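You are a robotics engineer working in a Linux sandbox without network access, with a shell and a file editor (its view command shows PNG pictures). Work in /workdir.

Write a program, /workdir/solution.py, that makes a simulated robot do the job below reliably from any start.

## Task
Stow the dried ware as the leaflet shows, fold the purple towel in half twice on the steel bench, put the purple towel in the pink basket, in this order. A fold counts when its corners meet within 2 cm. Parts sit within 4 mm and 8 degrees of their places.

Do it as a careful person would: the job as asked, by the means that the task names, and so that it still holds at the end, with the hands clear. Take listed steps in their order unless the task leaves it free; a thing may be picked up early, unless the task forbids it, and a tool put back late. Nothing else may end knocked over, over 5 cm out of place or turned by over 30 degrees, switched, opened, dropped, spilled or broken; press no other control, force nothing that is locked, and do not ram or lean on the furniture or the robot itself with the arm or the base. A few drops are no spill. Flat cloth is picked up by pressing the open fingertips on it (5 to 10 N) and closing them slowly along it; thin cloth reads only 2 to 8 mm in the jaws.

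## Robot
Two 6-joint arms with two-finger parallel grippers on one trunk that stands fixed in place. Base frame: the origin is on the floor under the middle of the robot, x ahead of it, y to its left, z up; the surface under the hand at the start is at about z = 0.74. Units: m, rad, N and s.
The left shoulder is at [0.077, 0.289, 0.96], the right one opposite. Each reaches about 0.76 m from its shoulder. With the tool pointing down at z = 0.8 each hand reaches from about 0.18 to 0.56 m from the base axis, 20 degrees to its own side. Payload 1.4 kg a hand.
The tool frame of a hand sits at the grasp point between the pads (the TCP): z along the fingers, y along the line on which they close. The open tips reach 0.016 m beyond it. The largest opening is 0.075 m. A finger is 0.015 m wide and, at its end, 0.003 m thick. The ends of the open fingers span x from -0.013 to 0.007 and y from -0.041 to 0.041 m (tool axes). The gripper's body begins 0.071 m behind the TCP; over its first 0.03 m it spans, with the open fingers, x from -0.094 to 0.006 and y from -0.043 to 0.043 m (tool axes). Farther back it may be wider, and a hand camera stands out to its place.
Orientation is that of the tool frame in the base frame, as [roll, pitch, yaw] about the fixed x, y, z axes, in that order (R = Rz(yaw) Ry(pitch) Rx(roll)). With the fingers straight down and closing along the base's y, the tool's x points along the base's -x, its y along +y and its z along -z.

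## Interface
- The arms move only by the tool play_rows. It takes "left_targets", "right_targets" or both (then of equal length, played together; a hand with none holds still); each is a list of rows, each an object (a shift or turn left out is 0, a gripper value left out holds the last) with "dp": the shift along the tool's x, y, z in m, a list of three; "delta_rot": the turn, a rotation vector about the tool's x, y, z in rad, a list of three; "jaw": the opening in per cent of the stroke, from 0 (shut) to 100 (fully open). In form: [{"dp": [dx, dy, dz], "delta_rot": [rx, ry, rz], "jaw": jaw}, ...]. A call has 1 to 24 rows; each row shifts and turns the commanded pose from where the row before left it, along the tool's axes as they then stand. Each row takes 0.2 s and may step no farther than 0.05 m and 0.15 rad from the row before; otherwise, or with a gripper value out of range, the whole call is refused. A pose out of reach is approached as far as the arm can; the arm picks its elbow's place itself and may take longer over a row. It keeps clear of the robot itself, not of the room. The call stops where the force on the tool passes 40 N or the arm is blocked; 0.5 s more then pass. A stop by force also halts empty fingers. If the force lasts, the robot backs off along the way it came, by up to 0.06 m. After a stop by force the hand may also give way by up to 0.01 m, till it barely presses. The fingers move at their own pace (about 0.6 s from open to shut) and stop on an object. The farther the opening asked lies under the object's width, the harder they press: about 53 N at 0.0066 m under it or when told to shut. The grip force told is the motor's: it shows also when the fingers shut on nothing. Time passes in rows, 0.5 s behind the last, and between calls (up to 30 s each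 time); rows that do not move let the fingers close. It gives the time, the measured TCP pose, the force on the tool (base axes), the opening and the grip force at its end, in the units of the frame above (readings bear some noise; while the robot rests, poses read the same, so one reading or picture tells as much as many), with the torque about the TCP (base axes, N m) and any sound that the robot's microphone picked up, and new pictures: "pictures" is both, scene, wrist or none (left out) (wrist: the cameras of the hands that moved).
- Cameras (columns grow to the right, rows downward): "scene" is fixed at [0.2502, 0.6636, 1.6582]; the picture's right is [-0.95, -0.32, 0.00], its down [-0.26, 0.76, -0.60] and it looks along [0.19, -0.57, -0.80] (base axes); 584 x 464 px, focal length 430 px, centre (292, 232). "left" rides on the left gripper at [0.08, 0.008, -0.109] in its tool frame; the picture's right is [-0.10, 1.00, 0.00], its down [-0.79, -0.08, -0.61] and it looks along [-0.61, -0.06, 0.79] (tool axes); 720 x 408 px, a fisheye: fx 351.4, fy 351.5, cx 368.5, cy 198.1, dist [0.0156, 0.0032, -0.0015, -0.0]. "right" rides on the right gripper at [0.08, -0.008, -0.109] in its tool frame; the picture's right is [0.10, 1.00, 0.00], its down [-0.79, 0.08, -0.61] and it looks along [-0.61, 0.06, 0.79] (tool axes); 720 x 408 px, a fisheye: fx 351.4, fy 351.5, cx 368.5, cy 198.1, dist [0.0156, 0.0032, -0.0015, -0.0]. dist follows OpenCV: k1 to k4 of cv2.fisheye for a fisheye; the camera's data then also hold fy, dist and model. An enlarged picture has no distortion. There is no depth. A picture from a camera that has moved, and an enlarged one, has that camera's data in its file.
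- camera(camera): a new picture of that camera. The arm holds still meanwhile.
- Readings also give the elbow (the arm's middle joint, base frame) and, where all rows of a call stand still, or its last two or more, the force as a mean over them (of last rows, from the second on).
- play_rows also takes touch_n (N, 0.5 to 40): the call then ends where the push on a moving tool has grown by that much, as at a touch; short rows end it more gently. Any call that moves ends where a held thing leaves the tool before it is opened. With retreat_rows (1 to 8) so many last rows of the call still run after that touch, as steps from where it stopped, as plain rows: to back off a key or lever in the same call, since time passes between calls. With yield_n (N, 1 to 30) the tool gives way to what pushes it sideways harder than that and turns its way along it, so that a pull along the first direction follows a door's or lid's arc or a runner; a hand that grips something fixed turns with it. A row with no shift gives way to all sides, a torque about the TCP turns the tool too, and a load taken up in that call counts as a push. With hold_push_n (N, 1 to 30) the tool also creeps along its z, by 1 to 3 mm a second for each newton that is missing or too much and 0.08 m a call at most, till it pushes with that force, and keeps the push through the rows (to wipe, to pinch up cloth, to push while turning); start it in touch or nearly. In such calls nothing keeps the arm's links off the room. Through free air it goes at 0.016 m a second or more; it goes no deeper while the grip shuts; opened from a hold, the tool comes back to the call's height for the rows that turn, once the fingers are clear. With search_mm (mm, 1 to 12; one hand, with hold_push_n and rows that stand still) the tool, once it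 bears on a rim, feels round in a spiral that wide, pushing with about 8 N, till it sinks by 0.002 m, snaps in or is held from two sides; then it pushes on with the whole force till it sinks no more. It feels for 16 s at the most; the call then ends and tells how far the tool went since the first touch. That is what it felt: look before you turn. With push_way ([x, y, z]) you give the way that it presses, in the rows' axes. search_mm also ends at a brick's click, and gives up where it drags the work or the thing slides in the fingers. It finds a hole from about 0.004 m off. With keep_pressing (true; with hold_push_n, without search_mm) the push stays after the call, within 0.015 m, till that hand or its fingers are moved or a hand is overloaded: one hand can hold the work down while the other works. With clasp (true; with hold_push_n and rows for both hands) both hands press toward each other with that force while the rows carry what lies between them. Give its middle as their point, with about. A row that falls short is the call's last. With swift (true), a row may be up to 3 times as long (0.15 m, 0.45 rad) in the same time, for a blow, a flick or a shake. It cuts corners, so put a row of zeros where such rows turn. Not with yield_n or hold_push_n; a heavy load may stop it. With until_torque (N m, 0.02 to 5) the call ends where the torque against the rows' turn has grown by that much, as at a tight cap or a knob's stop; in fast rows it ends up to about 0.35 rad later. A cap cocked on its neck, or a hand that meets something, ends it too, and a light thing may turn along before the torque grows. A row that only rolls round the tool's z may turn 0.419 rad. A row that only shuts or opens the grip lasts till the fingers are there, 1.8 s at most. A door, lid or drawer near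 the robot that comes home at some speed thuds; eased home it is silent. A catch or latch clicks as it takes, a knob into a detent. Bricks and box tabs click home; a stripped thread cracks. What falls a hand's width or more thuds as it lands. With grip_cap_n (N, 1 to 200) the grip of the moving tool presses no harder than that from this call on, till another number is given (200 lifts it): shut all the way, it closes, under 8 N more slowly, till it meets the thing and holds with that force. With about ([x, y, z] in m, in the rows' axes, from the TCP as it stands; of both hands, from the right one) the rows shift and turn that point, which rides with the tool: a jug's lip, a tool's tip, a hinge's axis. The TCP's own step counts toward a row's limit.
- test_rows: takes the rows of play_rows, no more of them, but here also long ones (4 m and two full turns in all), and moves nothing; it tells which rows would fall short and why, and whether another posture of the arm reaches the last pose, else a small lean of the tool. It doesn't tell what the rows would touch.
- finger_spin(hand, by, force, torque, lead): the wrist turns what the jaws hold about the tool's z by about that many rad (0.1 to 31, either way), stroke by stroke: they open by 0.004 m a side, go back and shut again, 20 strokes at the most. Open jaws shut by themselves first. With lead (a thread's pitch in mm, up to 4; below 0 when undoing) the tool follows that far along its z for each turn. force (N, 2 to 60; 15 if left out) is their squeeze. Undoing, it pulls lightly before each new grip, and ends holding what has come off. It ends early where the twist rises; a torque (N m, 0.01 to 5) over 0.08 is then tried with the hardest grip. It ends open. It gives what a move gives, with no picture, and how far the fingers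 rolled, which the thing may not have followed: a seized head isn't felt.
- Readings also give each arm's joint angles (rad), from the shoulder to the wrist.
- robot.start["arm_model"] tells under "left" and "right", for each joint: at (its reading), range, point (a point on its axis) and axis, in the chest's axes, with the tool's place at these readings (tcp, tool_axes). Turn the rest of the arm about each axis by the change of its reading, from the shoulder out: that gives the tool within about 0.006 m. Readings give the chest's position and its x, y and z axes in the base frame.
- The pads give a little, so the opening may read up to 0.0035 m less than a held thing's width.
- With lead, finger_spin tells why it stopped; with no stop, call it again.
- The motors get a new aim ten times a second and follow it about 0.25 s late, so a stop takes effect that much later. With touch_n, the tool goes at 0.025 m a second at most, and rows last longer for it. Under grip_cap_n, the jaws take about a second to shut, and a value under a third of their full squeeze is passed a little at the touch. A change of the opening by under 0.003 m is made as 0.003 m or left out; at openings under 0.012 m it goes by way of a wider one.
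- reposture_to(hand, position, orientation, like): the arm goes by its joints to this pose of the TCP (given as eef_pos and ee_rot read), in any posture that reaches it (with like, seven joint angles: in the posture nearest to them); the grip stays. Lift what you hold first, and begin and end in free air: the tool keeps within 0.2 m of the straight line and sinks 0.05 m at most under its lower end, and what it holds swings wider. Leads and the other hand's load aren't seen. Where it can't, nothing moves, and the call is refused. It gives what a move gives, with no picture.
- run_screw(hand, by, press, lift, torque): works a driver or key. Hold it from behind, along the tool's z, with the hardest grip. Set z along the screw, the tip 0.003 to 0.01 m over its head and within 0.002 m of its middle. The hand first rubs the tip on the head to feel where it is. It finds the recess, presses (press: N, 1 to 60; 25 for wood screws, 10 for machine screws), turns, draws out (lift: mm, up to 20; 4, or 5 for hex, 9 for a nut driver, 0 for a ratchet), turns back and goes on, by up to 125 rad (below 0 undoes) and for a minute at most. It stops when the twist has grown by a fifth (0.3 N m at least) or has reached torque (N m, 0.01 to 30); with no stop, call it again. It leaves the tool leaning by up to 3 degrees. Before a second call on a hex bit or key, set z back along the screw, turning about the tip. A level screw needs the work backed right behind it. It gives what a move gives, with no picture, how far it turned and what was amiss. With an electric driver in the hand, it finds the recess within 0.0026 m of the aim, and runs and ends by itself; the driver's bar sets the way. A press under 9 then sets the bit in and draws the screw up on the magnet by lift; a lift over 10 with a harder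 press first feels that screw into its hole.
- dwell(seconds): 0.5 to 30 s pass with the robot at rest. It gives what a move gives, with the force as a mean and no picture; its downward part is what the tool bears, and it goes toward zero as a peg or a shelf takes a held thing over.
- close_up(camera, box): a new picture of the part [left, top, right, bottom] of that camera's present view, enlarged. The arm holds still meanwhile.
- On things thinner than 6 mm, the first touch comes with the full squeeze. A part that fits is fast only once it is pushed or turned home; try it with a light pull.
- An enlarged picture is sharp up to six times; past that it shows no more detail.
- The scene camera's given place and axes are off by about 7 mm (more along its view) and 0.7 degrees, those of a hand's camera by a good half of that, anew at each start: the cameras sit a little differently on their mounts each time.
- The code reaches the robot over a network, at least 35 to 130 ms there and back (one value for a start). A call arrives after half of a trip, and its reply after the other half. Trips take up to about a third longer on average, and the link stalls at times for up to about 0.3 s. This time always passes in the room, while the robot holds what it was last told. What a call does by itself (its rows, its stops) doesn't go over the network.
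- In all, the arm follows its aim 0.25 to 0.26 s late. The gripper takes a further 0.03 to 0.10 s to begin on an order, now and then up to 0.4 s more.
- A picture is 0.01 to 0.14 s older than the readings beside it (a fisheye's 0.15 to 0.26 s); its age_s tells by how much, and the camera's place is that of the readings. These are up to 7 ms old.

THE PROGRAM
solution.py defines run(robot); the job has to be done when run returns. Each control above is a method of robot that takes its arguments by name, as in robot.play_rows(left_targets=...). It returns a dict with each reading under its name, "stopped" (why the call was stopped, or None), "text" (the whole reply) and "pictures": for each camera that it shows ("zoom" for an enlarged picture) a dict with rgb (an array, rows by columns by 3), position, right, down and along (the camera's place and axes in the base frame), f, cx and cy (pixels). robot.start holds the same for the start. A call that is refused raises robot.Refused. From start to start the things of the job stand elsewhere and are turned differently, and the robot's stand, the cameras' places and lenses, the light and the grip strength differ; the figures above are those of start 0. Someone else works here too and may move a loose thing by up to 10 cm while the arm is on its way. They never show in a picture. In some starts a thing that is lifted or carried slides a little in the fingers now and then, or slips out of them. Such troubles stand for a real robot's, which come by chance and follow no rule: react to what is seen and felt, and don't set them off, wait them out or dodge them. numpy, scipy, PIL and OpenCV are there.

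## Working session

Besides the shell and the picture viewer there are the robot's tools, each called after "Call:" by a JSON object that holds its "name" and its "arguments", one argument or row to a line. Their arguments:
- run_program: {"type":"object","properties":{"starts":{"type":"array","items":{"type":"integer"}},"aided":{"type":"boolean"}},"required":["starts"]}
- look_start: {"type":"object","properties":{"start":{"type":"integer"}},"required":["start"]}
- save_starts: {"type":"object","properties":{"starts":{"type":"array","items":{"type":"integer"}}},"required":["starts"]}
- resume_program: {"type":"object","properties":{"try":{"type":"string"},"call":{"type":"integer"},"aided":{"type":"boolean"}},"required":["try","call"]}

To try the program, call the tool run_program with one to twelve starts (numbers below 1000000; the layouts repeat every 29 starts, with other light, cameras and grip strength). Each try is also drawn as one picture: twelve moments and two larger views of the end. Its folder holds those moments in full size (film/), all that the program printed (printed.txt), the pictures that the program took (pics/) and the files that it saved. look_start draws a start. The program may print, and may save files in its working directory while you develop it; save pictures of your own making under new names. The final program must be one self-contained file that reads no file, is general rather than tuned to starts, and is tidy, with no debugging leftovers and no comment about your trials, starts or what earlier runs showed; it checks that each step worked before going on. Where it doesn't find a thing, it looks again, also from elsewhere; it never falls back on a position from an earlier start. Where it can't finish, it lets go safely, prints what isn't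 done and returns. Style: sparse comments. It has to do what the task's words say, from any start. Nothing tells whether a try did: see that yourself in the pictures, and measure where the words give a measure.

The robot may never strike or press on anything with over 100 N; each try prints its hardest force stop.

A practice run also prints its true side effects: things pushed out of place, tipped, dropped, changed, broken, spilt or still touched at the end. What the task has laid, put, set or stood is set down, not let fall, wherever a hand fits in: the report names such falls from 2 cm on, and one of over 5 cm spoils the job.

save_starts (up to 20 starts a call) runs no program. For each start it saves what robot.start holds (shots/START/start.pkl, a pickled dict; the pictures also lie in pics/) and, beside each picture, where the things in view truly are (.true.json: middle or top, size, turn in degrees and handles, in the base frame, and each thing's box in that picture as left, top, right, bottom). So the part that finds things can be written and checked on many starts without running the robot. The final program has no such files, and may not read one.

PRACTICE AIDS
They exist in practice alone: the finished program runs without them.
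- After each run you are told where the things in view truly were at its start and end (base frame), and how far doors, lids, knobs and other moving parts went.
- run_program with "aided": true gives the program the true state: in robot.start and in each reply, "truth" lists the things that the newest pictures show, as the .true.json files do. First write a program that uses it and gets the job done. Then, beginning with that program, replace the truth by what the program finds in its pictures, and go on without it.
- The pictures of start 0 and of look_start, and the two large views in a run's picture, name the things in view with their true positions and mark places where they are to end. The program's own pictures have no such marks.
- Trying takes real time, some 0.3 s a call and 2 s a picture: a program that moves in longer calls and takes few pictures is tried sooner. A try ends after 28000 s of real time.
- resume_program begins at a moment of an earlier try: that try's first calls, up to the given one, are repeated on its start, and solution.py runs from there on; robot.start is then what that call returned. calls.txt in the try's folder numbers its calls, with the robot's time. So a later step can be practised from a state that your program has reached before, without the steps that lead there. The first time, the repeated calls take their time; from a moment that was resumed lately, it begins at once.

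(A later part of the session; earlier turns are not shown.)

```bash
cd /workdir && cat src/e_ware.py
```

```text
# For a pinch on the rim: its radius and height, the slope of the wall, how deep the tips go, and the mass.
PINCH = {BOWL: (0.0595, 0.053, 22, 0.009, 0.2),
         SMALL_BASIN: (0.0745, 0.05, 42, 0.02, 0.1),
         LARGE_BASIN: (0.0885, 0.056, 42, 0.024, 0.15)}
ORDER = [LARGE_BASIN, SMALL_BASIN] + [BOWL] * BOWLS
SEATS = 0.008, 0.012, 0.016
BOWL_STEP = 0.0105
# Radius and height of the rim's inner edge, and of its outer one.
RIMS = {BOWL: ((0.0575, 0.052), (0.061, 0.052)),
        SMALL_BASIN: ((0.0675, 0.0475), (0.079, 0.049)),
        LARGE_BASIN: ((0.0815, 0.053), (0.093, 0.0546))}
# How far a vessel, and a ladle, may have moved in the fingers: from the usual to a bad slide.
SLIPS = (((0.0015, 0.0012, 0.0015, 0.04, 0.04, 0.02), (0.003, 0.0015, 0.004, 0.12, 0.15, 0.03), (0.005, 0.002, 0.006, 0.12, 0.4, 0.05)),
         ((0.002, 0.0006, 0.0007, 0.03, 0.04, 0.01), (0.006, 0.001, 0.002, 0.08, 0.15, 0.03), (0.012, 0.001, 0.003, 0.15, 0.4, 0.05)))
AJAR, FORK = 0.032, 0.056
TRIES = 5


def upright(axis):
    """The least turn that makes an axis vertical."""
    return turn(unit(np.cross(axis, UP)) * np.arccos(np.clip(axis[2], -1, 1)))


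def limited(v, most):
    return v * min(1, most / (np.linalg.norm(v) + 1e-12))


def pinch_pose(thing, azimuth, side, lean):
    """The hand's pose for a pinch on the rim of a vessel."""
    radius, height, slope, depth, _ = PINCH[thing.kind]
    square = tool(azimuth + 180, slope, 90 * side)
    R = square @ about((0, 1, 0), lean)
    p = radius * heading(azimuth) + height * UP + depth * square[:, 2] - TIP * R[:, 2] + 0.003 * R[:, 0]
    tipped = upright(thing.R[:, 2]).T if thing.tilt > 2 else np.eye(3)
    return thing.p + tipped @ p, tipped @ R


class Job:
    """What the steps share: the robot, the room and ways through it."""

    def __init__(self, room):
        self.room, self.body = room, room.body

    def other(self, arm):
        return self.body.left if arm is self.body.right else self.body.right

    def nearest_arm(self, p):
        return min(self.body.arms, key=lambda arm: dist(arm.foot, p))

    def travel(self, arm, p, R, over=0.9, **options):
        """Goes up, across and down to a pose."""
        start, R0 = arm.goal()
        path = [(at(start, over), R0)] if start[2] < over - 0.01 and dist(start, p) > 0.03 else []
        if p[2] < over - 0.01 and dist(start, p) > 0.03:
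            path.append((at(p, over), R))
        self.body.move({arm: [*path, (p, R)]}, **options)

    def park(self, arm, **options):
        if dist(arm.p, (0.26, 0.33 * arm.sign)) > 0.02:
            self.travel(arm, vec(0.26, 0.33 * arm.sign, 0.97), tool(), 0.95, **options)

    def withdraw(self, arm):
        """Lets go where the hand is, and backs out along the fingers."""
        arm.burden, arm.aim = 0, arm.read_pose()
        with suppress(Again):
            self.body.grip([arm], min(arm.gap + 0.012, OPEN))
        for way in (-0.04 * arm.R[:, 2], 0.04 * UP):
            with suppress(Again):
                self.body.shift(arm, way, step=0.012)

    def in_hand(self, arm, view, held):
        """The held thing (kind, place and axes in the hand), measured anew."""
        (p, R), (kind, offset, axes) = view.hand, held
        fits = []
        for spread, first in zip(SLIPS[kind is LADLE], (2500, 12000, 30000)):
            thing = Thing(kind, p + R @ offset, R @ axes, vec(*spread), (p + 0.01 * R[:, 2], R))
            fits.append((view.polish(thing, first=first) - 0.01 * len(fits), thing))
            if fits[-1][0] > CLEAR[kind] + 0.1 * (kind is LADLE):
                break
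        clear, thing = max(fits, key=lambda f: f[0])
        log('   in hand', np.round([f[0] for f in fits], 2), (thing.x[:3] * 1e3).round(1), np.degrees(thing.x[3:]).round(1), 'tilt %.1f' % thing.tilt, arm.gap)
        if arm.gap < 0.0012 or clear < 0.6 * CLEAR[kind]:
            raise Again("it is not in the hand")
        return kind, R.T @ (thing.p - p), R.T @ thing.R

    def carried(self, arm, held):
        p, R = arm.pose
        return Thing(held[0], p + R @ held[1], R @ held[2])

    def view_of(self, arm, target, aside=0, distance=0.27):
        """Takes the hand's camera to a place from which it sees a target."""
        self.park(self.other(arm))
        for tilt in range(10, 71, 10):
            p, R = self.room.vantage(arm, target, tool(arm.azimuth(target) + aside, tilt), distance)
            if self.ease(arm, p, R, OPEN) < 1:
                self.travel(arm, p, R, 0.93, jaw=OPEN, rest=3)
                return self.room.look(arm)
        return None

    def ease(self, arm, p, R, gap, skip=(), back=0.0, spare=0.06):
        """How well a pose suits: 0 is best, above 1 it cannot be taken."""
        reach = min(arm.spare(p, R), arm.spare(p + back * UP, R))
        if reach < spare:
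            return 9.0
        fingers, body = hand_points(p, R, gap)
        room = min(self.room.clearance(fingers, skip), self.room.clearance(body) - 0.004)
        inner = dist(p - 0.2 * R[:, 2], arm.foot)
        if room < 0.002 or inner < 0.13:
            return 9.0
        return 0.35 * max(0, 1 - reach / 0.3) + 0.4 * max(0, 1 - room / 0.015) + 0.2 * max(0, 1 - inner / 0.2)


class Stacking(Job):
    """Nests the basins and bowls on the stand's ring."""

    def __init__(self, room):
        super().__init__(room)
        self.stack = []
        self.last_seen = room.stand.p

    def seat(self):
        """Where the foot of the next vessel belongs."""
        axis, level = self.room.stand.p, len(self.stack)
        if level < 3:
            return at(axis, BENCH + SEATS[level])
        top = self.stack[-1].p
        z = 0.7 * top[2] + 0.3 * (BENCH + SEATS[2] + BOWL_STEP * (level - 3))
        return at(top + limited(at(axis - top, 0), 0.0015), z + BOWL_STEP)

    def hover(self):
        return max([BENCH + 0.04] + [t.p[2] + t.kind.height for t in self.stack]) + 0.012

    def plan(self, arm, thing, seat):
        """The pinch that suits both the vessel's place and its seat; None if there is none."""
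        seated, home, plans = Thing(thing.kind, seat), arm.azimuth(seat) + 180, []
        for side in (1, -1):
            for lean in (0, -12, -24, -36, -45):
                there = min(self.ease(arm, *pinch_pose(seated, home + a, side, lean), 0.02, self.stack,
                                      self.hover() - seat[2], 0.12) for a in range(-90, 91, 10))
                if there < 1:
                    here, azimuth = min((self.ease(arm, *pinch_pose(thing, a, side, lean), AJAR, [thing], 0.07), a)
                                        for a in range(0, 360, 10))
                    plans.append((here + there + abs(lean) / 100, azimuth, side, lean))
        return min(plans)[1:] if plans and min(plans)[0] < 5 else None

    def spare_places(self, kind, near):
        """Free flat places for a vessel between the robot and the stand, the nearest first."""
        room, places = self.room, []
        for x in np.arange(0.27, room.stand.p[0] - 0.04, 0.02):
            for y in np.arange(-0.5, 0.3, 0.02) + room.stand.p[1]:
                z = room.ground(vec(x, y, 0), kind.discs[-1][0])
                if z and all(dist((x, y), t.p) > t.kind.radius + kind.radius + 0.02 for t in room.things if t.kind.discs):
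                    places.append(vec(x, y, z))
        return sorted(places, key=lambda p: dist(p, near))

    def route(self, thing):
        """The arm that takes a vessel, and where to: its seat or, if that is too far, within the other arm's reach."""
        arm, seat = self.nearest_arm(thing.p), self.seat()
        for hand in (arm, self.other(arm)):
            if self.plan(hand, thing, seat):
                return hand, seat, True
        for place in self.spare_places(thing.kind, self.other(arm).foot)[:120:4]:
            if self.plan(arm, thing, place) and self.plan(self.other(arm), Thing(thing.kind, place), seat):
                return arm, place, False
        raise GiveUp(f"a {thing.kind.name} is out of reach")

    def relocate(self, view, thing):
        """Replaces a listed vessel by what this picture shows of it."""
        self.room.forget(thing)
        self.last_seen = thing.p
        seen = self.room.locate(view, thing.kind, thing.p)
        if seen is None:
            raise Again("it is not where it was")
        self.room.things.append(seen)
        log('   moved %.1f tilt %.1f' % (1e3 * dist(seen.p, thing.p), seen.tilt))
        return seen

    def pick(self, arm, thing, seat):
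        body, room = self.body, self.room
        for _ in range(4):
            pinch = self.plan(arm, thing, seat)
            log('plan', thing.kind.name, arm.side, pinch, body.reply['time_s'])
            if pinch is None:
                raise Again("there is no pinch for it")
            p, R = pinch_pose(thing, *pinch)
            self.travel(arm, p - 0.035 * R[:, 2] + 0.025 * UP, R, 0.88, jaw=AJAR, rest=3)
            before, thing = thing, self.relocate(room.look(arm), thing)
            if dist(before.p, thing.p) < 0.012:
                break
        p, R = pinch_pose(thing, *pinch)
        body.go(arm, p - 0.02 * R[:, 2], R, step=0.02, rest=3)
        before, thing = thing, self.relocate(room.snap(arm), thing)
        if dist(before.p, thing.p) > 0.006:
            raise Again("it was moved")
        p, R = pinch_pose(thing, *pinch)
        body.trim(arm, p - 0.02 * R[:, 2], R, 0.002, 1)
        body.shift(arm, 0.02 * R[:, 2], step=0.008, rest=1)
        body.trim(arm, p, R, 0.001, 2)
        log('   miss', (R.T @ (arm.p - p) * 1e3).round(1))
        p, R = arm.pose
        room.forget(thing)
        body.grip([arm], 0.012, 2)
        body.grip([arm], 0)
        arm.burden = PINCH[thing.kind][4]
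        body.shift(arm, 0.015 * UP, step=0.008, rest=3)
        return self.in_hand(arm, room.snap(arm), (thing.kind, R.T @ (thing.p - p), R.T @ thing.R))

    def holding(self, arm, held, centre, spin=0.0, R=None):
        """The hand's pose that holds the vessel upright at a place."""
        R = arm.R if R is None else R
        R = about(UP, spin) @ upright(R @ held[2][:, 2]) @ R
        return centre - R @ held[1], R

    def best_spin(self, arm, held, seat, high):
        cost, spin = min((self.ease(arm, *self.holding(arm, held, seat, s), 0.02, self.stack, high - seat[2], 0.02)
                          + abs(s) / 2000, s) for s in range(-180, 180, 4))
        if cost > 5:
            raise Again("it sits badly in the hand")
        return spin

    def carry(self, arm, held, seat, high):
        """Brings a vessel over its seat, as low as the things on the way allow."""
        low = BENCH + 0.072
        first = self.holding(arm, held, at(self.carried(arm, held).p, low))
        last = self.holding(arm, held, at(seat, high), self.best_spin(arm, held, seat, high))
        before = last[0] - 0.1 * heading(arm.azimuth(seat)) * (high > low), last[1]
        middle = arm.midway(first, before)
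        middle = self.holding(arm, held, at(middle[0] + middle[1] @ held[1], max(high, low)), R=middle[1])
        self.body.move({arm: [first, middle, before, last]}, step=0.03, angle=0.1, rest=3)
        return self.in_hand(arm, self.room.look(arm, [self.carried(arm, held)]), held)

    def set_down(self, arm, held, seat, nested):
        """Lets a vessel go just above its seat, where the outer finger is still clear of the rim below."""
        body, room, kind = self.body, self.room, held[0]
        away = unit(at(seat - arm.p, 0))
        tight = nested and kind is SMALL_BASIN
        seat = seat + (0.002 * UP + 0.0055 * away if tight else 0.003 * UP if nested and kind is BOWL else 0.0015 * UP)
        p, R = self.holding(arm, held, seat + 0.007 * UP)
        body.trim(arm, at(p, arm.p[2]), R, 0.002, 1)
        body.shift(arm, (p[2] - arm.p[2]) * UP, step=0.012, rest=1)
        body.trim(arm, p, R, 0.001, 2)
        held = self.in_hand(arm, room.snap(arm), held)
        body.trim(arm, *self.holding(arm, held, seat), 0.001, 3)
        log('   near ', ((self.carried(arm, held).p - at(room.stand.p, BENCH)) * 1e3).round(1), arm.force, tru(body.reply))
        body.shift(arm, -0.002 * away, jaw=arm.gap + (0.0055 if tight else 0.012), rest=1)
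        log('   open ', ((self.carried(arm, held).p - at(room.stand.p, BENCH)) * 1e3).round(1), arm.force, tru(body.reply))
        arm.burden = 0
        body.shift(arm, -(PINCH[kind][3] + 0.012) * arm.R[:, 2] - 0.005 * away * tight, step=0.006)
        log('   back ', 'away', away[:2].round(2), arm.force, tru(body.reply))
        body.shift(arm, 0.035 * UP - 0.005 * arm.R[:, 2], jaw=AJAR, rest=3)

    def measure(self, arm, kind, around, view=None):
        """The vessel that lies at a place in the stack, or None."""
        thing = Thing(kind, around, spread=vec(0.004, 0.004, 0.002, 0.03, 0.03, 1e-5) if kind is BOWL else STANDING)
        view = view or self.room.look(arm, [thing])
        clear = view.polish(thing)
        log('   measure %.2f' % clear, ((thing.p - at(self.room.stand.p, BENCH)) * 1e3).round(1), 'tilt %.1f' % thing.tilt, tru(self.body.robot.last, 3), ''.join(t.kind.name[0] for t in view.marks))
        thing.landmark = False
        return thing if clear > 0.8 * CLEAR[kind] else None

    def look_at_ring(self, arm, tilt=24, roll=90):
        ring = self.room.stand.p
        self.park(self.other(arm))
        p = at(ring - 0.085 * heading(arm.azimuth(ring)), max(0.87, self.hover() + 0.045))
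        self.travel(arm, *arm.leaned(p, tool(arm.azimuth(ring), tilt, roll), 0.1), jaw=AJAR, rest=3)
        return self.room.look(arm)

    def remeasure(self, arm):
        top = self.stack[-1]
        for hand in (arm, self.other(arm)):
            seen = self.measure(hand, top.kind, top.p, self.look_at_ring(hand))
            if seen:
                self.stack[-1] = self.room.things[self.room.things.index(top)] = seen
                return
        raise Again("the top of the stack is not seen")

    def nudge_pose(self, centre, kind, azimuth, tilt, pull):
        """The pose in which both open fingers just touch a vessel's near rim, from inside or outside."""
        radius, height = RIMS[kind][not pull]
        x, y, z = (0.0064, 0.0041, 0.002) if pull else (-0.008, 0, 0.013)
        R = tool(azimuth, tilt)
        return centre + height * UP - np.sqrt(radius ** 2 - (FORK / 2 + y) ** 2) * heading(azimuth) - R @ vec(x, 0, z), R

    def centre(self):
        """Moves the top vessel to the middle: the two fingers, like a fork, pull or push its near rim."""
        body, top = self.body, self.stack[-1]
        goal, ways = at(self.room.stand.p, top.p[2]), []
        off = top.p - goal
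        for arm in body.arms:
            for pull in (True,) if len(self.stack) in (2, 3) else (True, False):
                for aside in range(-45, 46, 15):
                    azimuth = arm.azimuth(goal) + aside
                    poses = [self.nudge_pose(goal, top.kind, azimuth, tilt, pull) for tilt in range(28, 46, 3)]
                    pose = next((pose for pose in poses if arm.spare(pose[0] + 0.012 * heading(azimuth) + 0.02 * UP, pose[1]) > 0.08), None)
                    back = heading(azimuth) * (1 if pull else -1)
                    if pose and self.ease(arm, *pose, FORK, self.stack) < 1:
                        ways.append((unit(off) @ back - abs(aside) / 400 + 0.1 * (dist(arm.p, goal) < 0.25), arm, pose, back))
        score, arm, (p, R), back = max(ways, key=lambda w: w[0], default=(0, None, (0, 0), 0))
        if score < 0.4:
            return False
        log('   nudge', arm.side, back.round(2), np.degrees(np.arccos(-R[2, 2])).round())
        self.park(self.other(arm))
        start = p + off + 0.004 * back
        self.travel(arm, start + 0.025 * UP, R, max(0.9, self.hover() + 0.03), jaw=FORK, rest=3)
        self.room.look(arm)
        body.go(arm, start, R, step=0.01, rest=1)
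        body.trim(arm, start, R, 0.001, 2)
        body.shift(arm, p - start, step=0.002, rest=1)
        body.trim(arm, p, R, 0.0007, 2)
        log('   nudged', ((arm.p - p) * 1e3).round(1), arm.force, tru(body.reply))
        body.move({arm: [(p + 0.006 * back + 0.003 * UP, R), (p + 0.008 * back + 0.03 * UP, R)]}, step=0.008)
        self.remeasure(arm)
        return True

    def learn_ring(self):
        """Looks at the empty ring from the postures in which the hands will work there."""
        left, right = self.body.arms
        for arm, tilt, roll in ((left, 24, -90), (left, 24, 90), (right, 24, -90), (right, 42, 90)):
            self.look_at_ring(arm, tilt, roll)
        self.room.fixed = len(self.room.views)

    def add(self, thing):
        self.stack.append(thing)
        self.room.things.append(thing)

    def seek(self, kind):
        """Looks for a vessel that is not where it should be: on the stack, where it was last, then everywhere."""
        room, seat = self.room, self.seat()
        if dist(self.last_seen, seat) < 0.15:
            arm = self.nearest_arm(seat)
            seen = self.measure(arm, kind, seat, self.look_at_ring(arm))
            if seen and seen.p[2] > seat[2] - 0.005 and seen.tilt < 12:
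                return self.add(seen)
        sweep = [vec(x, y + room.stand.p[1], BENCH) for x in (0.3, 0.52) for y in (-0.55, -0.3, -0.05, 0.2)]
        sweep.sort(key=lambda p: dist(p, self.last_seen))
        for place, aside in [(self.last_seen, 0), (self.last_seen, 40), *[(p, 0) for p in sweep]]:
            view = self.view_of(self.nearest_arm(place), at(place, BENCH + 0.04), aside)
            if view and (seen := room.locate(view, kind, at(place, BENCH), 0.25)):
                log('   found', seen.p, seen.tilt)
                return room.things.append(seen)
        raise GiveUp(f"a {kind.name} was not found")

    def loose(self, kind):
        return [t for t in self.room.all_of(kind) if t not in self.stack]

    def put_back(self, arm):
        """After a mishap: lowers what may still be in the fingers till it stands, and lets go."""
        self.last_seen = at(arm.p, BENCH) if arm.burden else self.last_seen
        if arm.burden and arm.gap > 0.0012:
            with suppress(Again):
                self.body.shift(arm, (BENCH + 0.045 - arm.p[2]) * UP, step=0.005, touch_n=8)
        self.withdraw(arm)

    def take_one(self, kind):
        """One attempt to bring a vessel of this kind to the stack, or nearer to it."""
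        room = self.room
        if len(self.loose(kind)) < ORDER[len(self.stack):].count(kind):
            return self.seek(kind)
        thing = min(self.loose(kind), key=lambda t: dist(t.p, room.stand.p))
        arm, seat, nested = self.route(thing)
        self.park(self.other(arm))
        try:
            held = self.pick(arm, thing, seat)
            held = self.carry(arm, held, seat, self.hover() if nested else BENCH + 0.072)
            self.set_down(arm, held, seat, nested)
        except Again:
            self.put_back(arm)
            raise
        self.last_seen = seat
        if nested:
            seen = self.measure(arm, kind, seat)
            if seen and seen.p[2] > seat[2] - 0.005:
                self.add(seen)
        elif seen := room.locate(room.look(arm), kind, seat):
            room.things.append(seen)

    def is_true(self, within):
        return dist(self.stack[-1].p, self.room.stand.p) < within

    def run(self):
        self.learn_ring()
        for level, kind in enumerate(ORDER):
            nudges = 0
            for _ in range(3 * TRIES):
                try:
                    if len(self.stack) == level:
                        self.take_one(kind)
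                        continue
                    nudges += 1
                    if nudges > 3 or self.is_true(0.0016 + 0.0004 * nudges + 0.0006 * (level > 3)) or not self.centre():
                        break
                except Again as why:
                    log('   AGAIN', why)
                    for arm in self.body.arms:
                        if arm.p[2] < 0.87:
                            self.withdraw(arm)
            if len(self.stack) == level:
                raise GiveUp(f"a {kind.name} could not be stacked")
```

```bash
cd /workdir && cat src/d_room.py src/f_ladles.py
```

```text
WARE = {BOWL: BOWLS, LARGE_BASIN: 1, SMALL_BASIN: 1}
SURE = {BOWL: 0.62, SMALL_BASIN: 0.42, LARGE_BASIN: 0.42}
CLEAR = {BOWL: 0.47, SMALL_BASIN: 0.21, LARGE_BASIN: 0.21, LADLE: 0.25}
STANDING, ASKEW = vec(0.004, 0.004, 0.001, 0.015, 0.015, 1e-5), vec(0.004, 0.004, 0.005, 0.08, 0.08, 1e-5)


def hand_points(p, R, gap):
    """Points on a hand's outside: those of the fingers, and those of its body and camera."""
    finger = np.array([[0, 3, 16], [6, 7, -12], [-22, 5, -12], [8, 17, -40], [-38, 12, -40], [8, 24, -68], [-50, 22, -68]]) * 1e-3
    body = [(x, y, z) for x in (0.006, -0.045, -0.094) for y in (-0.05, 0, 0.05) for z in (-0.07, -0.11)]
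    body += [(x, y, z) for x in (0.05, 0.098) for y in (-0.024, 0.024) for z in (-0.095, -0.135)]
    body += [(x, y, z) for x in (-0.005, -0.085) for y in (-0.04, 0.04) for z in (-0.17, -0.24)]
    fingers = np.concatenate([(finger + vec(0, gap / 2, 0)) * (1, s, 1) for s in (1, -1)])
    return p + fingers @ R.T, p + np.array(body) @ R.T


class Room:
    """What the cameras have shown: things that stand still serve as landmarks for the arms' calibration."""

    def __init__(self, body):
        self.body, self.robot = body, body.robot
        self.views, self.things = [], []
        self.fixed, self.stand, self.left_bound = 0, None, np.inf
        self.cloth = np.zeros((0, 2))

    def all_of(self, kind):
        return [t for t in self.things if t.kind is kind]

    def snap(self, arm):
        return View(self.robot.camera(camera=arm.side)["pictures"][arm.side], arm)

    def mark(self, view, reach, others=()):
        others = [*self.things, *others]
        for thing in self.things:
            view.marks.pop(thing, None)
            if thing.landmark and np.linalg.norm(thing.p - view.p) < 0.8:
                marks, count = view.trace(thing, reach, others)
                close = (np.abs(view.misfit(thing, marks)[0]) < 0.5 * reach).sum()
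                if close >= max(8, 0.45 * count):
                    view.marks[thing] = marks

    def take_in(self, view, doubt=0.02, others=()):
        """Adds a picture: finds where it was taken from, and improves the calibration by it."""
        view.align([t for t in self.things if t.landmark and np.linalg.norm(t.p - view.p) < 0.8], [*self.things, *others], doubt)
        self.mark(view, 3, others)
        for old in self.views[:-3] if self.fixed else ():
            old.shed()
        self.views = self.views[:self.fixed] + self.views[self.fixed:][-30:] + [view]
        adjust(self.views, (30, 10, 3, 1) if doubt > 0.03 else (6, 2))
        self.mark(view, 2, others)
        adjust(self.views, (1,))
        view.arm.slack = view.x
        return view

    def look(self, arm, others=()):
        return self.take_in(self.snap(arm), others=others)

    def locate(self, view, kind, around, span=0.14):
        """A vessel that is not on the list, at or near a place, as this picture shows it; or None."""
        seen = Thing(kind, around, spread=STANDING)
        if view.polish(seen, self.things) > CLEAR[kind] and seen.tilt < 3.5 and self.free(seen.p, 0.09):
            return seen
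        for _, guess in view.spot(kind, at(around, BENCH + 0.01), span, LOOSE, self.things, heights=(0.01, 0.01), most=5):
            seen = Thing(kind, guess.p, guess.R, ASKEW)
            if self.free(seen.p, 0.09) and view.polish(seen, self.things) > CLEAR[kind]:
                return seen
        return None

    def ground(self, p, radius):
        """The height of the flat support under a disc; None if the disc lies over an edge or the towel."""
        if len(self.cloth) and np.linalg.norm(self.cloth - p[:2], axis=1).min() < radius + 0.015:
            return None
        plates = [(t, vec(0, 0, 0), vec(0.17, 0.16), TRAY_FLOOR) for t in self.all_of(TRAY)]
        for thing, middle, half, z in [*plates, (self.stand, vec(0, -0.1245, 0), vec(0.098, 0.2225), BENCH + 0.005)]:
            beyond = (np.abs((p - thing.p) @ thing.R - middle)[:2] - half).max()
            if beyond < radius + 0.004:
                return z if beyond < -radius - 0.012 else None
        return BENCH

    def clearance(self, points, skip=()):
        """About how far the nearest of these points stays from the bench and what stands on it."""
        gaps = [points[:, 2] - BENCH - 0.008, np.maximum(points[:, 0] - 0.11, np.abs(points[:, 1]) - 0.24),
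                self.left_bound - points[:, 1]]
        for thing in self.things:
            if thing.kind.radius and thing not in skip:
                gaps.append(np.maximum(np.linalg.norm((points - thing.p)[:, :2], axis=1) - thing.kind.radius,
                                       points[:, 2] - thing.p[2] - thing.kind.height))
        local = (points - self.stand.p) @ self.stand.R
        for a, b in (*POSTS, RAIL, *PEGS):
            t = ((local - a) @ (b - a) / ((b - a) @ (b - a))).clip(0, 1)
            gaps.append(np.linalg.norm(local - a - t[:, None] * (b - a), axis=1) - 0.015)
        return np.min(gaps)

    def find_fingers(self, view):
        """The fingers' outline tells how the camera sits on its mount."""
        arm, fingers = view.arm, Thing(FINGERS, np.zeros(3))
        fingers.outline = finger_outline(view.gap)
        if not any(v.arm is arm for v in self.views):
            trials = grid(*[(0.0135, 0.0015)] * 3)
            arm.x[11:14] -= trials[view.votes(fingers, trials, 2).argmax(), :3] @ view.hand[1]
            view.update()
        view.marks[fingers] = view.trace(fingers, 3)[0]
        view.mask()

    def explore(self, view):
        """Takes in a picture of an arm that is not calibrated yet, and the bowls that it shows."""
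        count = sum(v.arm is view.arm and len(v.marks) > 1 for v in self.views)
        self.find_fingers(view)
        if count:
            self.take_in(view, (0.08, 0.06, 0.045)[min(count, 3) - 1])
        else:
            self.views.append(view)
        if len(self.all_of(BOWL)) < BOWLS or not count:
            for share, seen in view.spot(BOWL, at(view.p + 0.25 * view.R[:, 2], TRAY_FLOOR), 0.35, LOOSE, self.things,
                                         step=0.008, heights=(0.02, 0.02)):
                seen = Thing(BOWL, seen.p, seen.R, ASKEW)
                if (share > 0.7 and np.linalg.norm(seen.p - view.p) < 0.5 and self.free(seen.p, 0.11)
                        and view.polish(seen, self.things) > CLEAR[BOWL]):
                    marks = view.trace(seen, 2, self.things)[0]
                    self.things.append(Thing(BOWL, at(seen.p, TRAY_FLOOR)))
                    view.marks[self.things[-1]] = marks
            adjust(self.views, (30, 10, 3, 1))
        view.maps = {}
        return [t for t in view.marks if t.kind is BOWL]

    def free(self, places, room):
        out = np.ones(np.shape(places)[:-1], bool)
        for thing in self.things:
            if thing.kind.discs:
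                out &= np.linalg.norm((places - thing.p)[..., :2], axis=-1) > room
        return out

    def vote(self, views, kind, around, span, step=0.006, turns=None, R=None, room=0.0):
        """The best place for a thing by several pictures, fitted to them; with its agreement."""
        thing = Thing(kind, at(around, kind.foot), R, ROUND if turns is None else ON_BENCH)
        trials = grid((span[0], step), (span[1], step), None, None, None, turns)
        trials = trials[self.free(thing.p + trials[:, :3], room)]
        places, score = thing.p + trials[:, :3], np.zeros(len(trials))
        for view in views:
            near = np.linalg.norm(places - view.p, axis=1) < 0.6
            near &= view.sees(view.project(places), -1000 * np.abs(kind.outline[:, :2]).max())
            if near.any():
                score[near] += np.maximum(view.votes(thing, trials[near], 4, 32) - 0.25, 0)
        best = 0.0, np.zeros(6)
        for _ in range(3):
            thing.x = thing.mean = trials[score.argmax()]
            score[np.linalg.norm(trials[:, :2] - thing.x[:2], axis=1) < 2.5 * step] = 0
            best = max(best, (self.refit(views, thing), thing.x), key=lambda f: f[0])
        share, thing.x = best
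        thing.mean = thing.x * (1, 1, 0, 0, 0, 1)
        return thing, share

    def refit(self, views, thing, reaches=(10, 6, 3, 2)):
        """Fits one thing to several pictures; gives the share of its visible outline that agrees."""
        views = [v for v in views if np.linalg.norm(thing.p - v.p) < 0.6]
        for reach in reaches:
            traced = [(v, v.trace(thing, reach, self.things)[0]) for v in views]
            for _ in range(2):
                sums = [v.normal_equations(thing, marks, 0.6 * reach) for v, marks in traced]
                A, b = sum(s[0] for s in sums) + np.zeros((6, 6)), sum(s[1] for s in sums) + np.zeros(6)
                T = thing.twists * thing.spread
                thing.x = thing.x - thing.spread * np.linalg.solve(
                    T.T @ A @ T + np.eye(6), T.T @ b + (thing.x - thing.mean) / thing.spread)
        return self.agreement(views, thing)

    def agreement(self, views, thing):
        shares = np.array([v.agreement(thing, self.things) for v in views if np.linalg.norm(thing.p - v.p) < 0.6] + [(0, 0.1)])
        return shares[:, 0] @ shares[:, 1] / max(shares[:, 1].sum(), 0.6)

    def forget(self, thing):
        self.things.remove(thing)
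        for view in self.views:
            view.marks.pop(thing, None)

    def take_stock(self):
        """Drops what was wrongly taken for a bowl, and seeks missing ware in the pictures so far."""
        for bowl in self.all_of(BOWL):
            if self.agreement(self.views, bowl) < 0.45:
                self.forget(bowl)
        for kind, count in WARE.items():
            while len(self.all_of(kind)) < count and self.seek(kind, (0.4, -0.1), (0.26, 0.66), SURE[kind], room=0.115):
                pass
        return all(len(self.all_of(kind)) >= count for kind, count in WARE.items())

    def settle(self):
        for reach in (3, 2):
            for view in self.views:
                self.mark(view, reach)
            adjust(self.views, (reach / 2,) * 2)

    def vantage(self, arm, target, R, distance=0.3, above=20):
        """A hand's pose from which its camera sees the target just over the fingertips."""
        ray = vec(-np.sin(np.radians(38 - above)), 0, np.cos(np.radians(38 - above)))
        return target - R @ (arm.mount[0] + distance * ray), R

    def seek(self, kind, around, span, least, views=None, **search):
        """Adds a thing if the pictures so far show it clearly."""
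        thing, share = self.vote(views or self.views, kind, around, span, **search)
        if share < least:
            return None
        self.things.append(thing)
        self.settle()
        return thing

    def ware_middle(self, arm):
        places = [t.p for t in self.things if t.kind.discs and t.p[1] * arm.sign > 0]
        return at(np.mean(places, axis=0), BENCH + 0.04) if places else None

    def tour(self, poses):
        self.body.move({arm: [pose] for arm, pose in poses.items()}, rest=3, jaw=OPEN)
        for arm in poses:
            self.explore(self.snap(arm))

    def survey(self):
        """Finds the ware, the trays and the stand, and calibrates both arms on them."""
        left, right = arms = self.body.arms
        for places in (((0.25, 0.24), (0.22, -0.46)), ((0.3, 0.33), (0.2, -0.58)), ((0.3, 0.15), (0.3, -0.35))):
            poses = {arm: (at(p, 0.98), tool()) for arm, p in zip(arms, places) if self.ware_middle(arm) is None}
            if poses:
                self.tour(poses)
        if any(self.ware_middle(arm) is None for arm in arms):
            raise GiveUp("no bowls were found")
        for tilt, roll, distance in ((22, -75, 0.29), (8, 35, 0.33), (20, -20, 0.3)):
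            middles = {arm: self.ware_middle(arm) for arm in arms}
            self.tour({arm: self.vantage(arm, p, tool(arm.azimuth(p), tilt, roll * arm.sign), distance)
                       for arm, p in middles.items()})
            self.take_stock()
        for arm in arms:
            self.seek(TRAY, self.ware_middle(arm), (0.12, 0.12), 0.6, [v for v in self.views if v.arm is arm],
                      step=0.008, turns=(0.2, 0.05))
        middle = (self.ware_middle(left)[1] + self.ware_middle(right)[1]) / 2
        self.tour({arm: (vec(0.37, middle + 0.17 * arm.sign, 0.96), tool(-20 * arm.sign, 15)) for arm in arms})
        ring, share = self.vote(self.views[-4:], RING, (0.6, middle), (0.15, 0.3), room=0.12)
        if share < 0.5:
            raise GiveUp("the stand was not found")
        self.stand = self.seek(STAND, ring.p, (0.003, 0.003), 0.3, step=0.003, turns=(0.3, 0.01))
        self.fixed = len(self.views)
        self.left_bound = max(t.p[1] for t in self.all_of(BOWL)) + 0.095
        cloth = np.concatenate([v.on_level(np.argwhere(purple(v.rgb)[::4, ::4])[:, ::-1] * 4, BENCH + 0.01)[:, :2]
                                for v in self.views[-2:]])
        self.cloth = cloth[np.linalg.norm(cloth - np.median(cloth, axis=0), axis=1) < 0.22] if len(cloth) else cloth


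LYING, PROPPED = vec(0.003, 0.003, 0.0012, 0.03, 0.01, 0.02), vec(0.005, 0.005, 0.006, 0.15, 0.06, 0.03)
# How far in front of the rail's axis a handle belongs, and how far under the peg its hole's middle then lies.
FROM_RAIL, HOLE_PLAY = 0.0343, 0.0058
LADLE_MASS = 0.07


def middle_of(ladle):
    return ladle.point(0.09, 0, 0.01)


def fit_ladle(view, p, R, others):
    """A lying ladle, fitted from a first guess; and how clearly it shows."""
    fits = []
    for spread, first in ((LYING, 1500), (PROPPED, 4000)):
        ladle = Thing(LADLE, p, R, spread, (p + 0.09 * R[:, 0], R))
        ladle.landmark = False
        fits.append((view.polish(ladle, others, first) - 0.04 * len(fits), ladle))
        if fits[0][0] > CLEAR[LADLE] + 0.05:
            break
    return max(fits, key=lambda f: f[0])


def find_ladles(view, around, span, others=()):
    """The ladles that lie face up within span of a place: first their cups, then the way their handles point."""
    probe, found = Thing(CUP, at(around, TRAY_FLOOR)), []
    trials = grid((span, 0.005), (span, 0.005))
    trials = trials[view.sees(view.project(probe.p + CUP_AT + trials[:, :3]), -20)]
    trials = (trials[:, None] + np.arange(6)[:, None] * vec(0, 0, 0, 0, 0, np.pi / 3)).reshape(-1, 6)
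    score = view.votes(probe, trials, 3, 32, 0.6) if len(trials) else vec(0)
    turns = grid((0.004, 0.004), (0.004, 0.004), None, None, None, (np.pi, 0.015))
    for _ in range(10):
        if score.max() < 0.35:
            break
        cup = trials[score.argmax(), :3]
        score[np.linalg.norm(trials[:, :3] - cup, axis=1) < 0.015] = 0
        best = turns[view.votes(Thing(LADLE, probe.p + cup), turns, 3, 80, 0.7).argmax()]
        clear, ladle = fit_ladle(view, probe.p + cup + best[:3], turn(best[3:]), others)
        found.append((clear * min(1, len(view.visible(ladle, others)) / len(ladle.outline) / 0.7), ladle))
        if found[-1][0] > CLEAR[LADLE]:
            score[np.linalg.norm(probe.p + trials[:, :3] - at(ladle.p, TRAY_FLOOR), axis=1) < 0.045] = 0
< truncated lines 286-289 >
... dist(middle_of(a), middle_of(b))) > 0.05 for b in found[:i])]


def cup_pose(ladle, azimuth, side, slope, lean):
    """The hand's pose for a pinch on the rim of a ladle's cup."""
    square = tool(azimuth + 180, slope, 90 * side)
    R = square @ about((0, 1, 0), lean)
    p = (CUP_RADIUS - 0.0005) * heading(azimuth) + 0.011 * square[:, 2] - TIP * R[:, 2] + 0.002 * R[:, 0]
    return ladle.point(*(CUP_AT + CUP_AXES @ p)), ladle.R @ CUP_AXES @ R


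def handle_pose(ladle, lean):
    """The hand's pose for a grip on the handle's edges, by the hole, with the tips on the support."""
    R = about(UP, bearing(ladle.R[:, 0])) @ HANDLE_AXES @ tool(0, -lean)
    return ladle.point(HOLE[0] - 0.024, 0, 0) - TIP * R[:, 2], R


class Hanging(Job):
    """Hangs the ladles: each is fetched by its cup, laid down nearer and taken again by its handle."""

    def __init__(self, room):
        super().__init__(room)
        self.arm = self.nearest_arm(room.stand.point(*PEGS[1][1]))
        self.last_seen = None

    def scan(self, place, aside):
        """The ladles at and around a place; they replace those that were taken to lie there."""
        room, view = self.room, self.view_of(self.arm, at(place, BENCH + 0.01), aside, 0.29)
        found = find_ladles(view, place, 0.2, room.things) if view else []
        for old in room.all_of(LADLE):
            if dist(middle_of(old), place) < 0.03 or any(dist(old.p, new.p) < 0.05 for new in found):
                room.forget(old)
        room.things += found
        return sorted(found, key=lambda ladle: dist(middle_of(ladle), self.arm.foot))

    def seek(self):
        """Yields loose ladles: from where one was last, then from everywhere."""
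        stand = self.room.stand
        known = [self.last_seen] if self.last_seen is not None else []
        known += sorted(map(middle_of, self.room.all_of(LADLE)), key=lambda p: dist(p, self.arm.foot))
        sweep = [stand.point(x, y, 0) for y in (-0.53, -0.72, -0.33, -0.13) for x in (0.04, -0.13, -0.3)]
        sweep.sort(key=lambda p: dist(p, known[0]) if known else 0)
        for place, aside in [*[(p, aside) for p in known for aside in (0, 30)], *[(p, 0) for p in sweep]]:
            yield from self.scan(place, aside)

    def recheck(self, ladle):
        """The ladle as a picture from close by shows it."""
        clear, seen = fit_ladle(self.room.look(self.arm), ladle.p, ladle.R, self.room.things)
        log('   recheck %.2f' % clear, ((seen.p - ladle.p) * 1e3).round(1), 'tilt %.1f' % seen.tilt, lerr(self.room.robot.last, seen))
        self.room.forget(ladle)
        if clear < CLEAR[LADLE]:
            raise Again("it is not where it was")
        return seen

    def handle_plan(self, ladle):
        """The cost of the best grip on the handle, and the tool's lean in it."""
        if ladle.tilt > 6:
            return 9.0, 0
        poses = {lean: handle_pose(ladle, lean) for lean in (0, 10, 20, -10)}
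        return min((self.ease(self.arm, p + 0.01 * UP, R, 0.04, [ladle], 0.06, 0.1) + abs(lean) / 100, lean)
                   for lean, (p, R) in poses.items())

    def landings(self, ladle):
        """Flat free places from which a ladle can be taken by its handle, with their cost."""
        room, out = self.room, []
        for radius in (0.37, 0.41, 0.45):
            for azimuth in range(-60, 61, 10):
                for aside in (-100, -85, -70, -55, 55, 70, 85, 100):
                    R = about(UP, azimuth + aside)
                    p = at(self.arm.foot + radius * heading(azimuth) - 0.09 * R[:, 0], 0)
                    points = [p + x * R[:, 0] for x in (0, 0.1, 0.2)]
                    heights = {room.ground(q, 0.03) for q in points}
                    if len(heights) == 1 and None not in heights and p[0] > 0.25 and all(
                            dist(q, t.p) > t.kind.radius + 0.08 for q in points for t in room.things if t.kind.radius and t is not ladle):
                        laid = Thing(LADLE, at(p, heights.pop()), R)
                        cost = self.handle_plan(laid)[0] + dist(middle_of(laid), middle_of(ladle))
                        out.append((cost + abs(wrap(azimuth + aside - bearing(ladle.R[:, 0]))) / 200, laid))
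        return sorted([o for o in out if o[0] < 5], key=lambda o: o[0])

    def cup_plan(self, ladle):
        """The pinch on the cup, and where to lay the ladle with it; None if there is none."""
        arm, landings = self.arm, self.landings(ladle)[:25]
        pinches = [(a, side, slope, lean) for a in (-105, -90, -75, -60, 60, 75, 90, 105, -135, 135, 180) for side in (1, -1)
                   for slope in (35, 45, 55) for lean in (-20, 0, 20)]
        costs = [self.ease(arm, *cup_pose(ladle, *c), 0.014, [ladle], 0.05) + abs(abs(c[0]) - 75) / 200 + c[2] / 80 for c in pinches]
        for cost, pinch in sorted(zip(costs, pinches)):
            plans = [(c + self.ease(arm, *cup_pose(laid, *pinch), 0.014, [ladle], 0.05), laid) for c, laid in landings if cost < 5]
            if plans and min(plans, key=lambda p: p[0])[0] < 5:
                return pinch, min(plans, key=lambda p: p[0])[1]
        return None

    def fetch(self, ladle, pinch, laid):
        """Lays a ladle down nearer."""
        arm, body = self.arm, self.body
        log('fetch', pinch, laid.p, round(bearing(laid.R[:, 0])), body.reply['time_s'])
        p, R = cup_pose(ladle, *pinch)
        self.travel(arm, p - 0.03 * R[:, 2] + 0.015 * UP, R, 0.85, jaw=AJAR, rest=3)
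        ladle = self.recheck(ladle)
        p, R = cup_pose(ladle, *pinch)
        body.go(arm, p - 0.018 * R[:, 2], R, step=0.015, jaw=0.02, rest=1)
        body.trim(arm, p - 0.018 * R[:, 2], R, 0.002, 1)
        body.shift(arm, 0.018 * R[:, 2], step=0.008, rest=1)
        body.trim(arm, p, R, 0.0015, 2)
        p, R = arm.pose
        body.grip([arm], 0.008, 2)
        body.grip([arm], 0)
        arm.burden = LADLE_MASS
        body.shift(arm, 0.035 * UP, step=0.012)
        log('   lifted', arm.gap, ltru(body.reply, ladle.p))
        if arm.gap < 0.0008:
            raise Again("it is not in the hand")
        spin = laid.R @ ladle.R.T
        p, R = laid.p + spin @ (p - ladle.p), spin @ R
        body.go(arm, p + 0.035 * UP, R, step=0.025, angle=0.08)
        body.go(arm, p + 0.002 * UP, R, step=0.01, rest=1)
        log('   laid', arm.gap, arm.force, ltru(body.reply, laid.p))
        body.grip([arm], 0.016, 2)
        arm.burden, self.last_seen = 0, middle_of(laid)
        body.move({arm: [(p - 0.025 * R[:, 2] + 0.003 * UP, R), (p - 0.03 * R[:, 2] + 0.04 * UP, R)]}, step=0.012)

    def take(self, ladle, lean):
        """Grips a lying ladle by its handle and lifts it."""
        arm, body = self.arm, self.body
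        log('take', lean, body.reply['time_s'])
        p, R = handle_pose(ladle, lean)
        self.travel(arm, p + 0.05 * UP, R, 0.85, jaw=0.045, rest=3)
        ladle = self.recheck(ladle)
        p, R = handle_pose(ladle, lean)
        body.go(arm, p + 0.012 * UP, R, step=0.015, jaw=0.036, rest=1)
        body.trim(arm, p + 0.012 * UP, R, 0.001, 2)
        body.shift(arm, -0.016 * UP, step=0.005, rest=2)
        log('   down', ((arm.p - p) * 1e3).round(1), arm.force)
        body.grip([arm], 0.022, 3)
        body.grip([arm], 0)
        arm.burden = LADLE_MASS
        held = LADLE, R.T @ (ladle.p - p) + vec(R[:, 0] @ (p - arm.p), 0, 0), R.T @ ladle.R
        body.shift(arm, 0.025 * UP, step=0.008, rest=3)
        if arm.gap < 0.015:
            raise Again("it is not gripped by its edges")
        return self.in_hand(arm, self.room.snap(arm), held)

    def on_peg(self, peg, forward=FROM_RAIL, drop=HOLE_PLAY):
        """A ladle that hangs plumb, so far in front of the rail, with its hole so far under the peg's line."""
        stand, (root, tip) = self.room.stand, PEGS[peg]
        R = stand.R @ about((0, 1, 0), -90) @ HANDLE_AXES.T
        hole = stand.point(*(root + (tip - root) * forward / (root - tip)[0])) - drop * UP
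        return Thing(LADLE, hole - R @ HOLE, R, vec(0.005, 0.0015, 0.0008, 0.015, 0.015, 0.08), (hole, stand.R))

    def holding(self, held, ladle):
        R = ladle.R @ held[2].T
        return ladle.p - R @ held[1], R

    def look_at_rack(self):
        for doubt in (0.015, 0.025, 0.05):
            view = self.room.take_in(self.room.snap(self.arm), doubt)
            log('   rack', ''.join(t.kind.name[0] for t in view.marks), np.round(view.agreement(self.room.stand), 2), np.degrees(view.x).round(2))
            if self.room.stand in view.marks:
                return view
        raise Again("the rack is not seen")

    def face(self, peg, back=0.07, tilt=90, doubt=0.0):
        """Brings the open hand before a peg, and looks."""
        stand = self.room.stand
        self.park(self.other(self.arm))
        self.travel(self.arm, stand.point(*(PEGS[peg][1] - vec(back, 0, 0.012))), stand.R @ tool(0, tilt), 0.88, jaw=OPEN, rest=3)
        return self.room.take_in(self.room.snap(self.arm), doubt) if doubt else self.look_at_rack()

    def measure(self, peg, view):
        """How far in front of the rail a ladle hangs on a peg; None if there is none."""
        fits = []
        for forward in (FROM_RAIL, 0.02, 0.046):
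            ladle = self.on_peg(peg, forward)
            fits.append((view.polish(ladle, first=3000) - 0.02 * (forward != FROM_RAIL), forward - ladle.x[0]))
        clear, forward = max(fits)
        log('   peg', peg, np.round(fits, 4).tolist(), 'x %.1f' % (75 - 1e3 * forward), htru(self.room.robot.last))
        return forward if clear > CLEAR[LADLE] else None

    def swing(self, held, first, last):
        """The hand's way that carries a ladle from one pose to another, its cup in a straight line."""
        return [self.holding(held, Thing(LADLE, *blend((first.p, first.R), (last.p, last.R), t))) for t in np.linspace(0, 1, 6)]

    def thread(self, held, peg):
        """Puts the hole over the peg's end; gives the grip as it then is, or None if the handle met the peg."""
        arm, body = self.arm, self.body
        body.go(arm, *self.holding(held, self.on_peg(peg, 0.068, 0)), step=0.015, rest=3)
        for _ in range(3):
            held = self.in_hand(arm, self.look_at_rack(), held)
            p, R = self.holding(held, self.on_peg(peg, 0.064, 0))
            close = np.linalg.norm(arm.p - p) < 0.002
            body.trim(arm, p, R, 0.0007, 3)
            if close:
                break
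            body.dwell()
        log('   before', ((arm.p - p) * 1e3).round(1), arm.force, htru(body.reply))
        p, R = self.holding(held, self.on_peg(peg, 0.046, 0))
        if body.shift(arm, p - arm.p, step=0.004, rest=3, touch_n=9):
            return None
        now = self.in_hand(arm, self.room.snap(arm), held)
        short = np.linalg.norm(self.carried(arm, now).point(*HOLE) - self.on_peg(peg, 0.046, 0).origin)
        log('   in', ((arm.p - p) * 1e3).round(1), 'short %.1f' % (1e3 * short), arm.force, htru(body.reply))
        return now if short < 0.0065 else None

    def release(self, held, peg):
        """Brings a ladle along its peg to its place, lowers it and lets go."""
        arm, body = self.arm, self.body
        for drop in (0.001, HOLE_PLAY - 0.0005):
            p, R = self.holding(held, self.on_peg(peg, FROM_RAIL, drop))
            body.shift(arm, p - arm.p, step=0.004, rest=1)
        body.trim(arm, p, R, 0.001, 2)
        body.grip([arm], 0.04, 4)
        arm.burden = 0
        log('   open', ((arm.p - p) * 1e3).round(1), arm.force, htru(body.reply))
        body.shift(arm, -0.05 * R[:, 2], step=0.015)

    def hang(self, ladle, lean, peg):
        arm, body = self.arm, self.body
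        held = self.take(ladle, lean)
        low, high = Thing(LADLE, at(ladle.p, BENCH + 0.04), ladle.R), self.on_peg(peg, 0.11, -0.015)
        body.move({arm: self.swing(held, low, high)}, step=0.025, angle=0.08)
        for _ in range(3):
            with suppress(Again):
                if threaded := self.thread(held, peg):
                    return self.release(threaded, peg)
            if arm.gap < 0.01:
                raise Again("it has slipped out")
        body.move({arm: [*self.swing(held, high, low), self.holding(held, ladle)]}, step=0.02, angle=0.08)
        raise Again("it does not go on the peg")

    def shift_along(self, peg, forward):
        """Takes hold of a hung ladle again and brings it to its place."""
        arm, body, flat = self.arm, self.body, Thing(LADLE, np.zeros(3))
        p, R = handle_pose(flat, 0)
        held = LADLE, -R.T @ (p - 0.003 * UP), R.T
        p, R = self.holding(held, self.on_peg(peg, forward))
        body.move({arm: [(p - 0.04 * R[:, 2], R), (p, R)]}, step=0.015, jaw=0.04, rest=1)
        body.trim(arm, p, R, 0.001, 2)
        body.grip([arm], 0, 5)
        arm.burden = LADLE_MASS
        body.shift(arm, 0.004 * UP, rest=1)
        self.release(held, peg)

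    def put_back(self):
        """After a mishap: lowers a ladle that lies in the fingers, lets go and backs out."""
        arm = self.arm
        if arm.burden:
            self.last_seen = at(arm.p + 0.1 * arm.R[:, 0] * (arm.gap > 0.01 or arm.p[2] > 0.83), BENCH)
            if arm.gap > 0.0008 and arm.p[2] < 0.83:
                with suppress(Again):
                    self.body.shift(arm, (BENCH + 0.02 - arm.p[2]) * UP, step=0.005, touch_n=8)
        self.withdraw(arm)

    def bring_one(self, peg):
        """One attempt to hang a ladle, or to bring one nearer; tells whether it was brought to the peg."""
        for ladle in self.seek():
            cost, lean = self.handle_plan(ladle)
            self.last_seen = middle_of(ladle)
            if cost < 5:
                self.hang(ladle, lean, peg)
                self.last_seen = None
                return True
            if plan := self.cup_plan(ladle):
                self.fetch(ladle, *plan)
                return False
        raise GiveUp("no ladle was found within reach")

    def fill(self, peg):
        may_hang, shifts = False, 0
        for _ in range(2 * TRIES):
            try:
                forward = self.measure(peg, self.face(peg)) if may_hang else None
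                if forward is None:
                    may_hang = self.bring_one(peg)
                elif abs(forward - FROM_RAIL) < 0.0025 or shifts == 3:
                    return
                else:
                    shifts += 1
                    self.shift_along(peg, forward)
            except Again as why:
                log('   AGAIN', why)
                may_hang = may_hang or self.arm.p[2] > 0.95
                self.put_back()
        raise GiveUp("a ladle could not be hung")

    def run(self):
        for peg, back, tilt, doubt in ((1, 0.1, 70, 0.05), (0, 0.04, 90, 0.04), (2, 0.05, 90, 0.02)):
            self.face(peg, back, tilt, doubt)
        self.body.shift(self.arm, -0.08 * self.arm.R[:, 2])
        for peg in range(LADLES):
            self.fill(peg)
```

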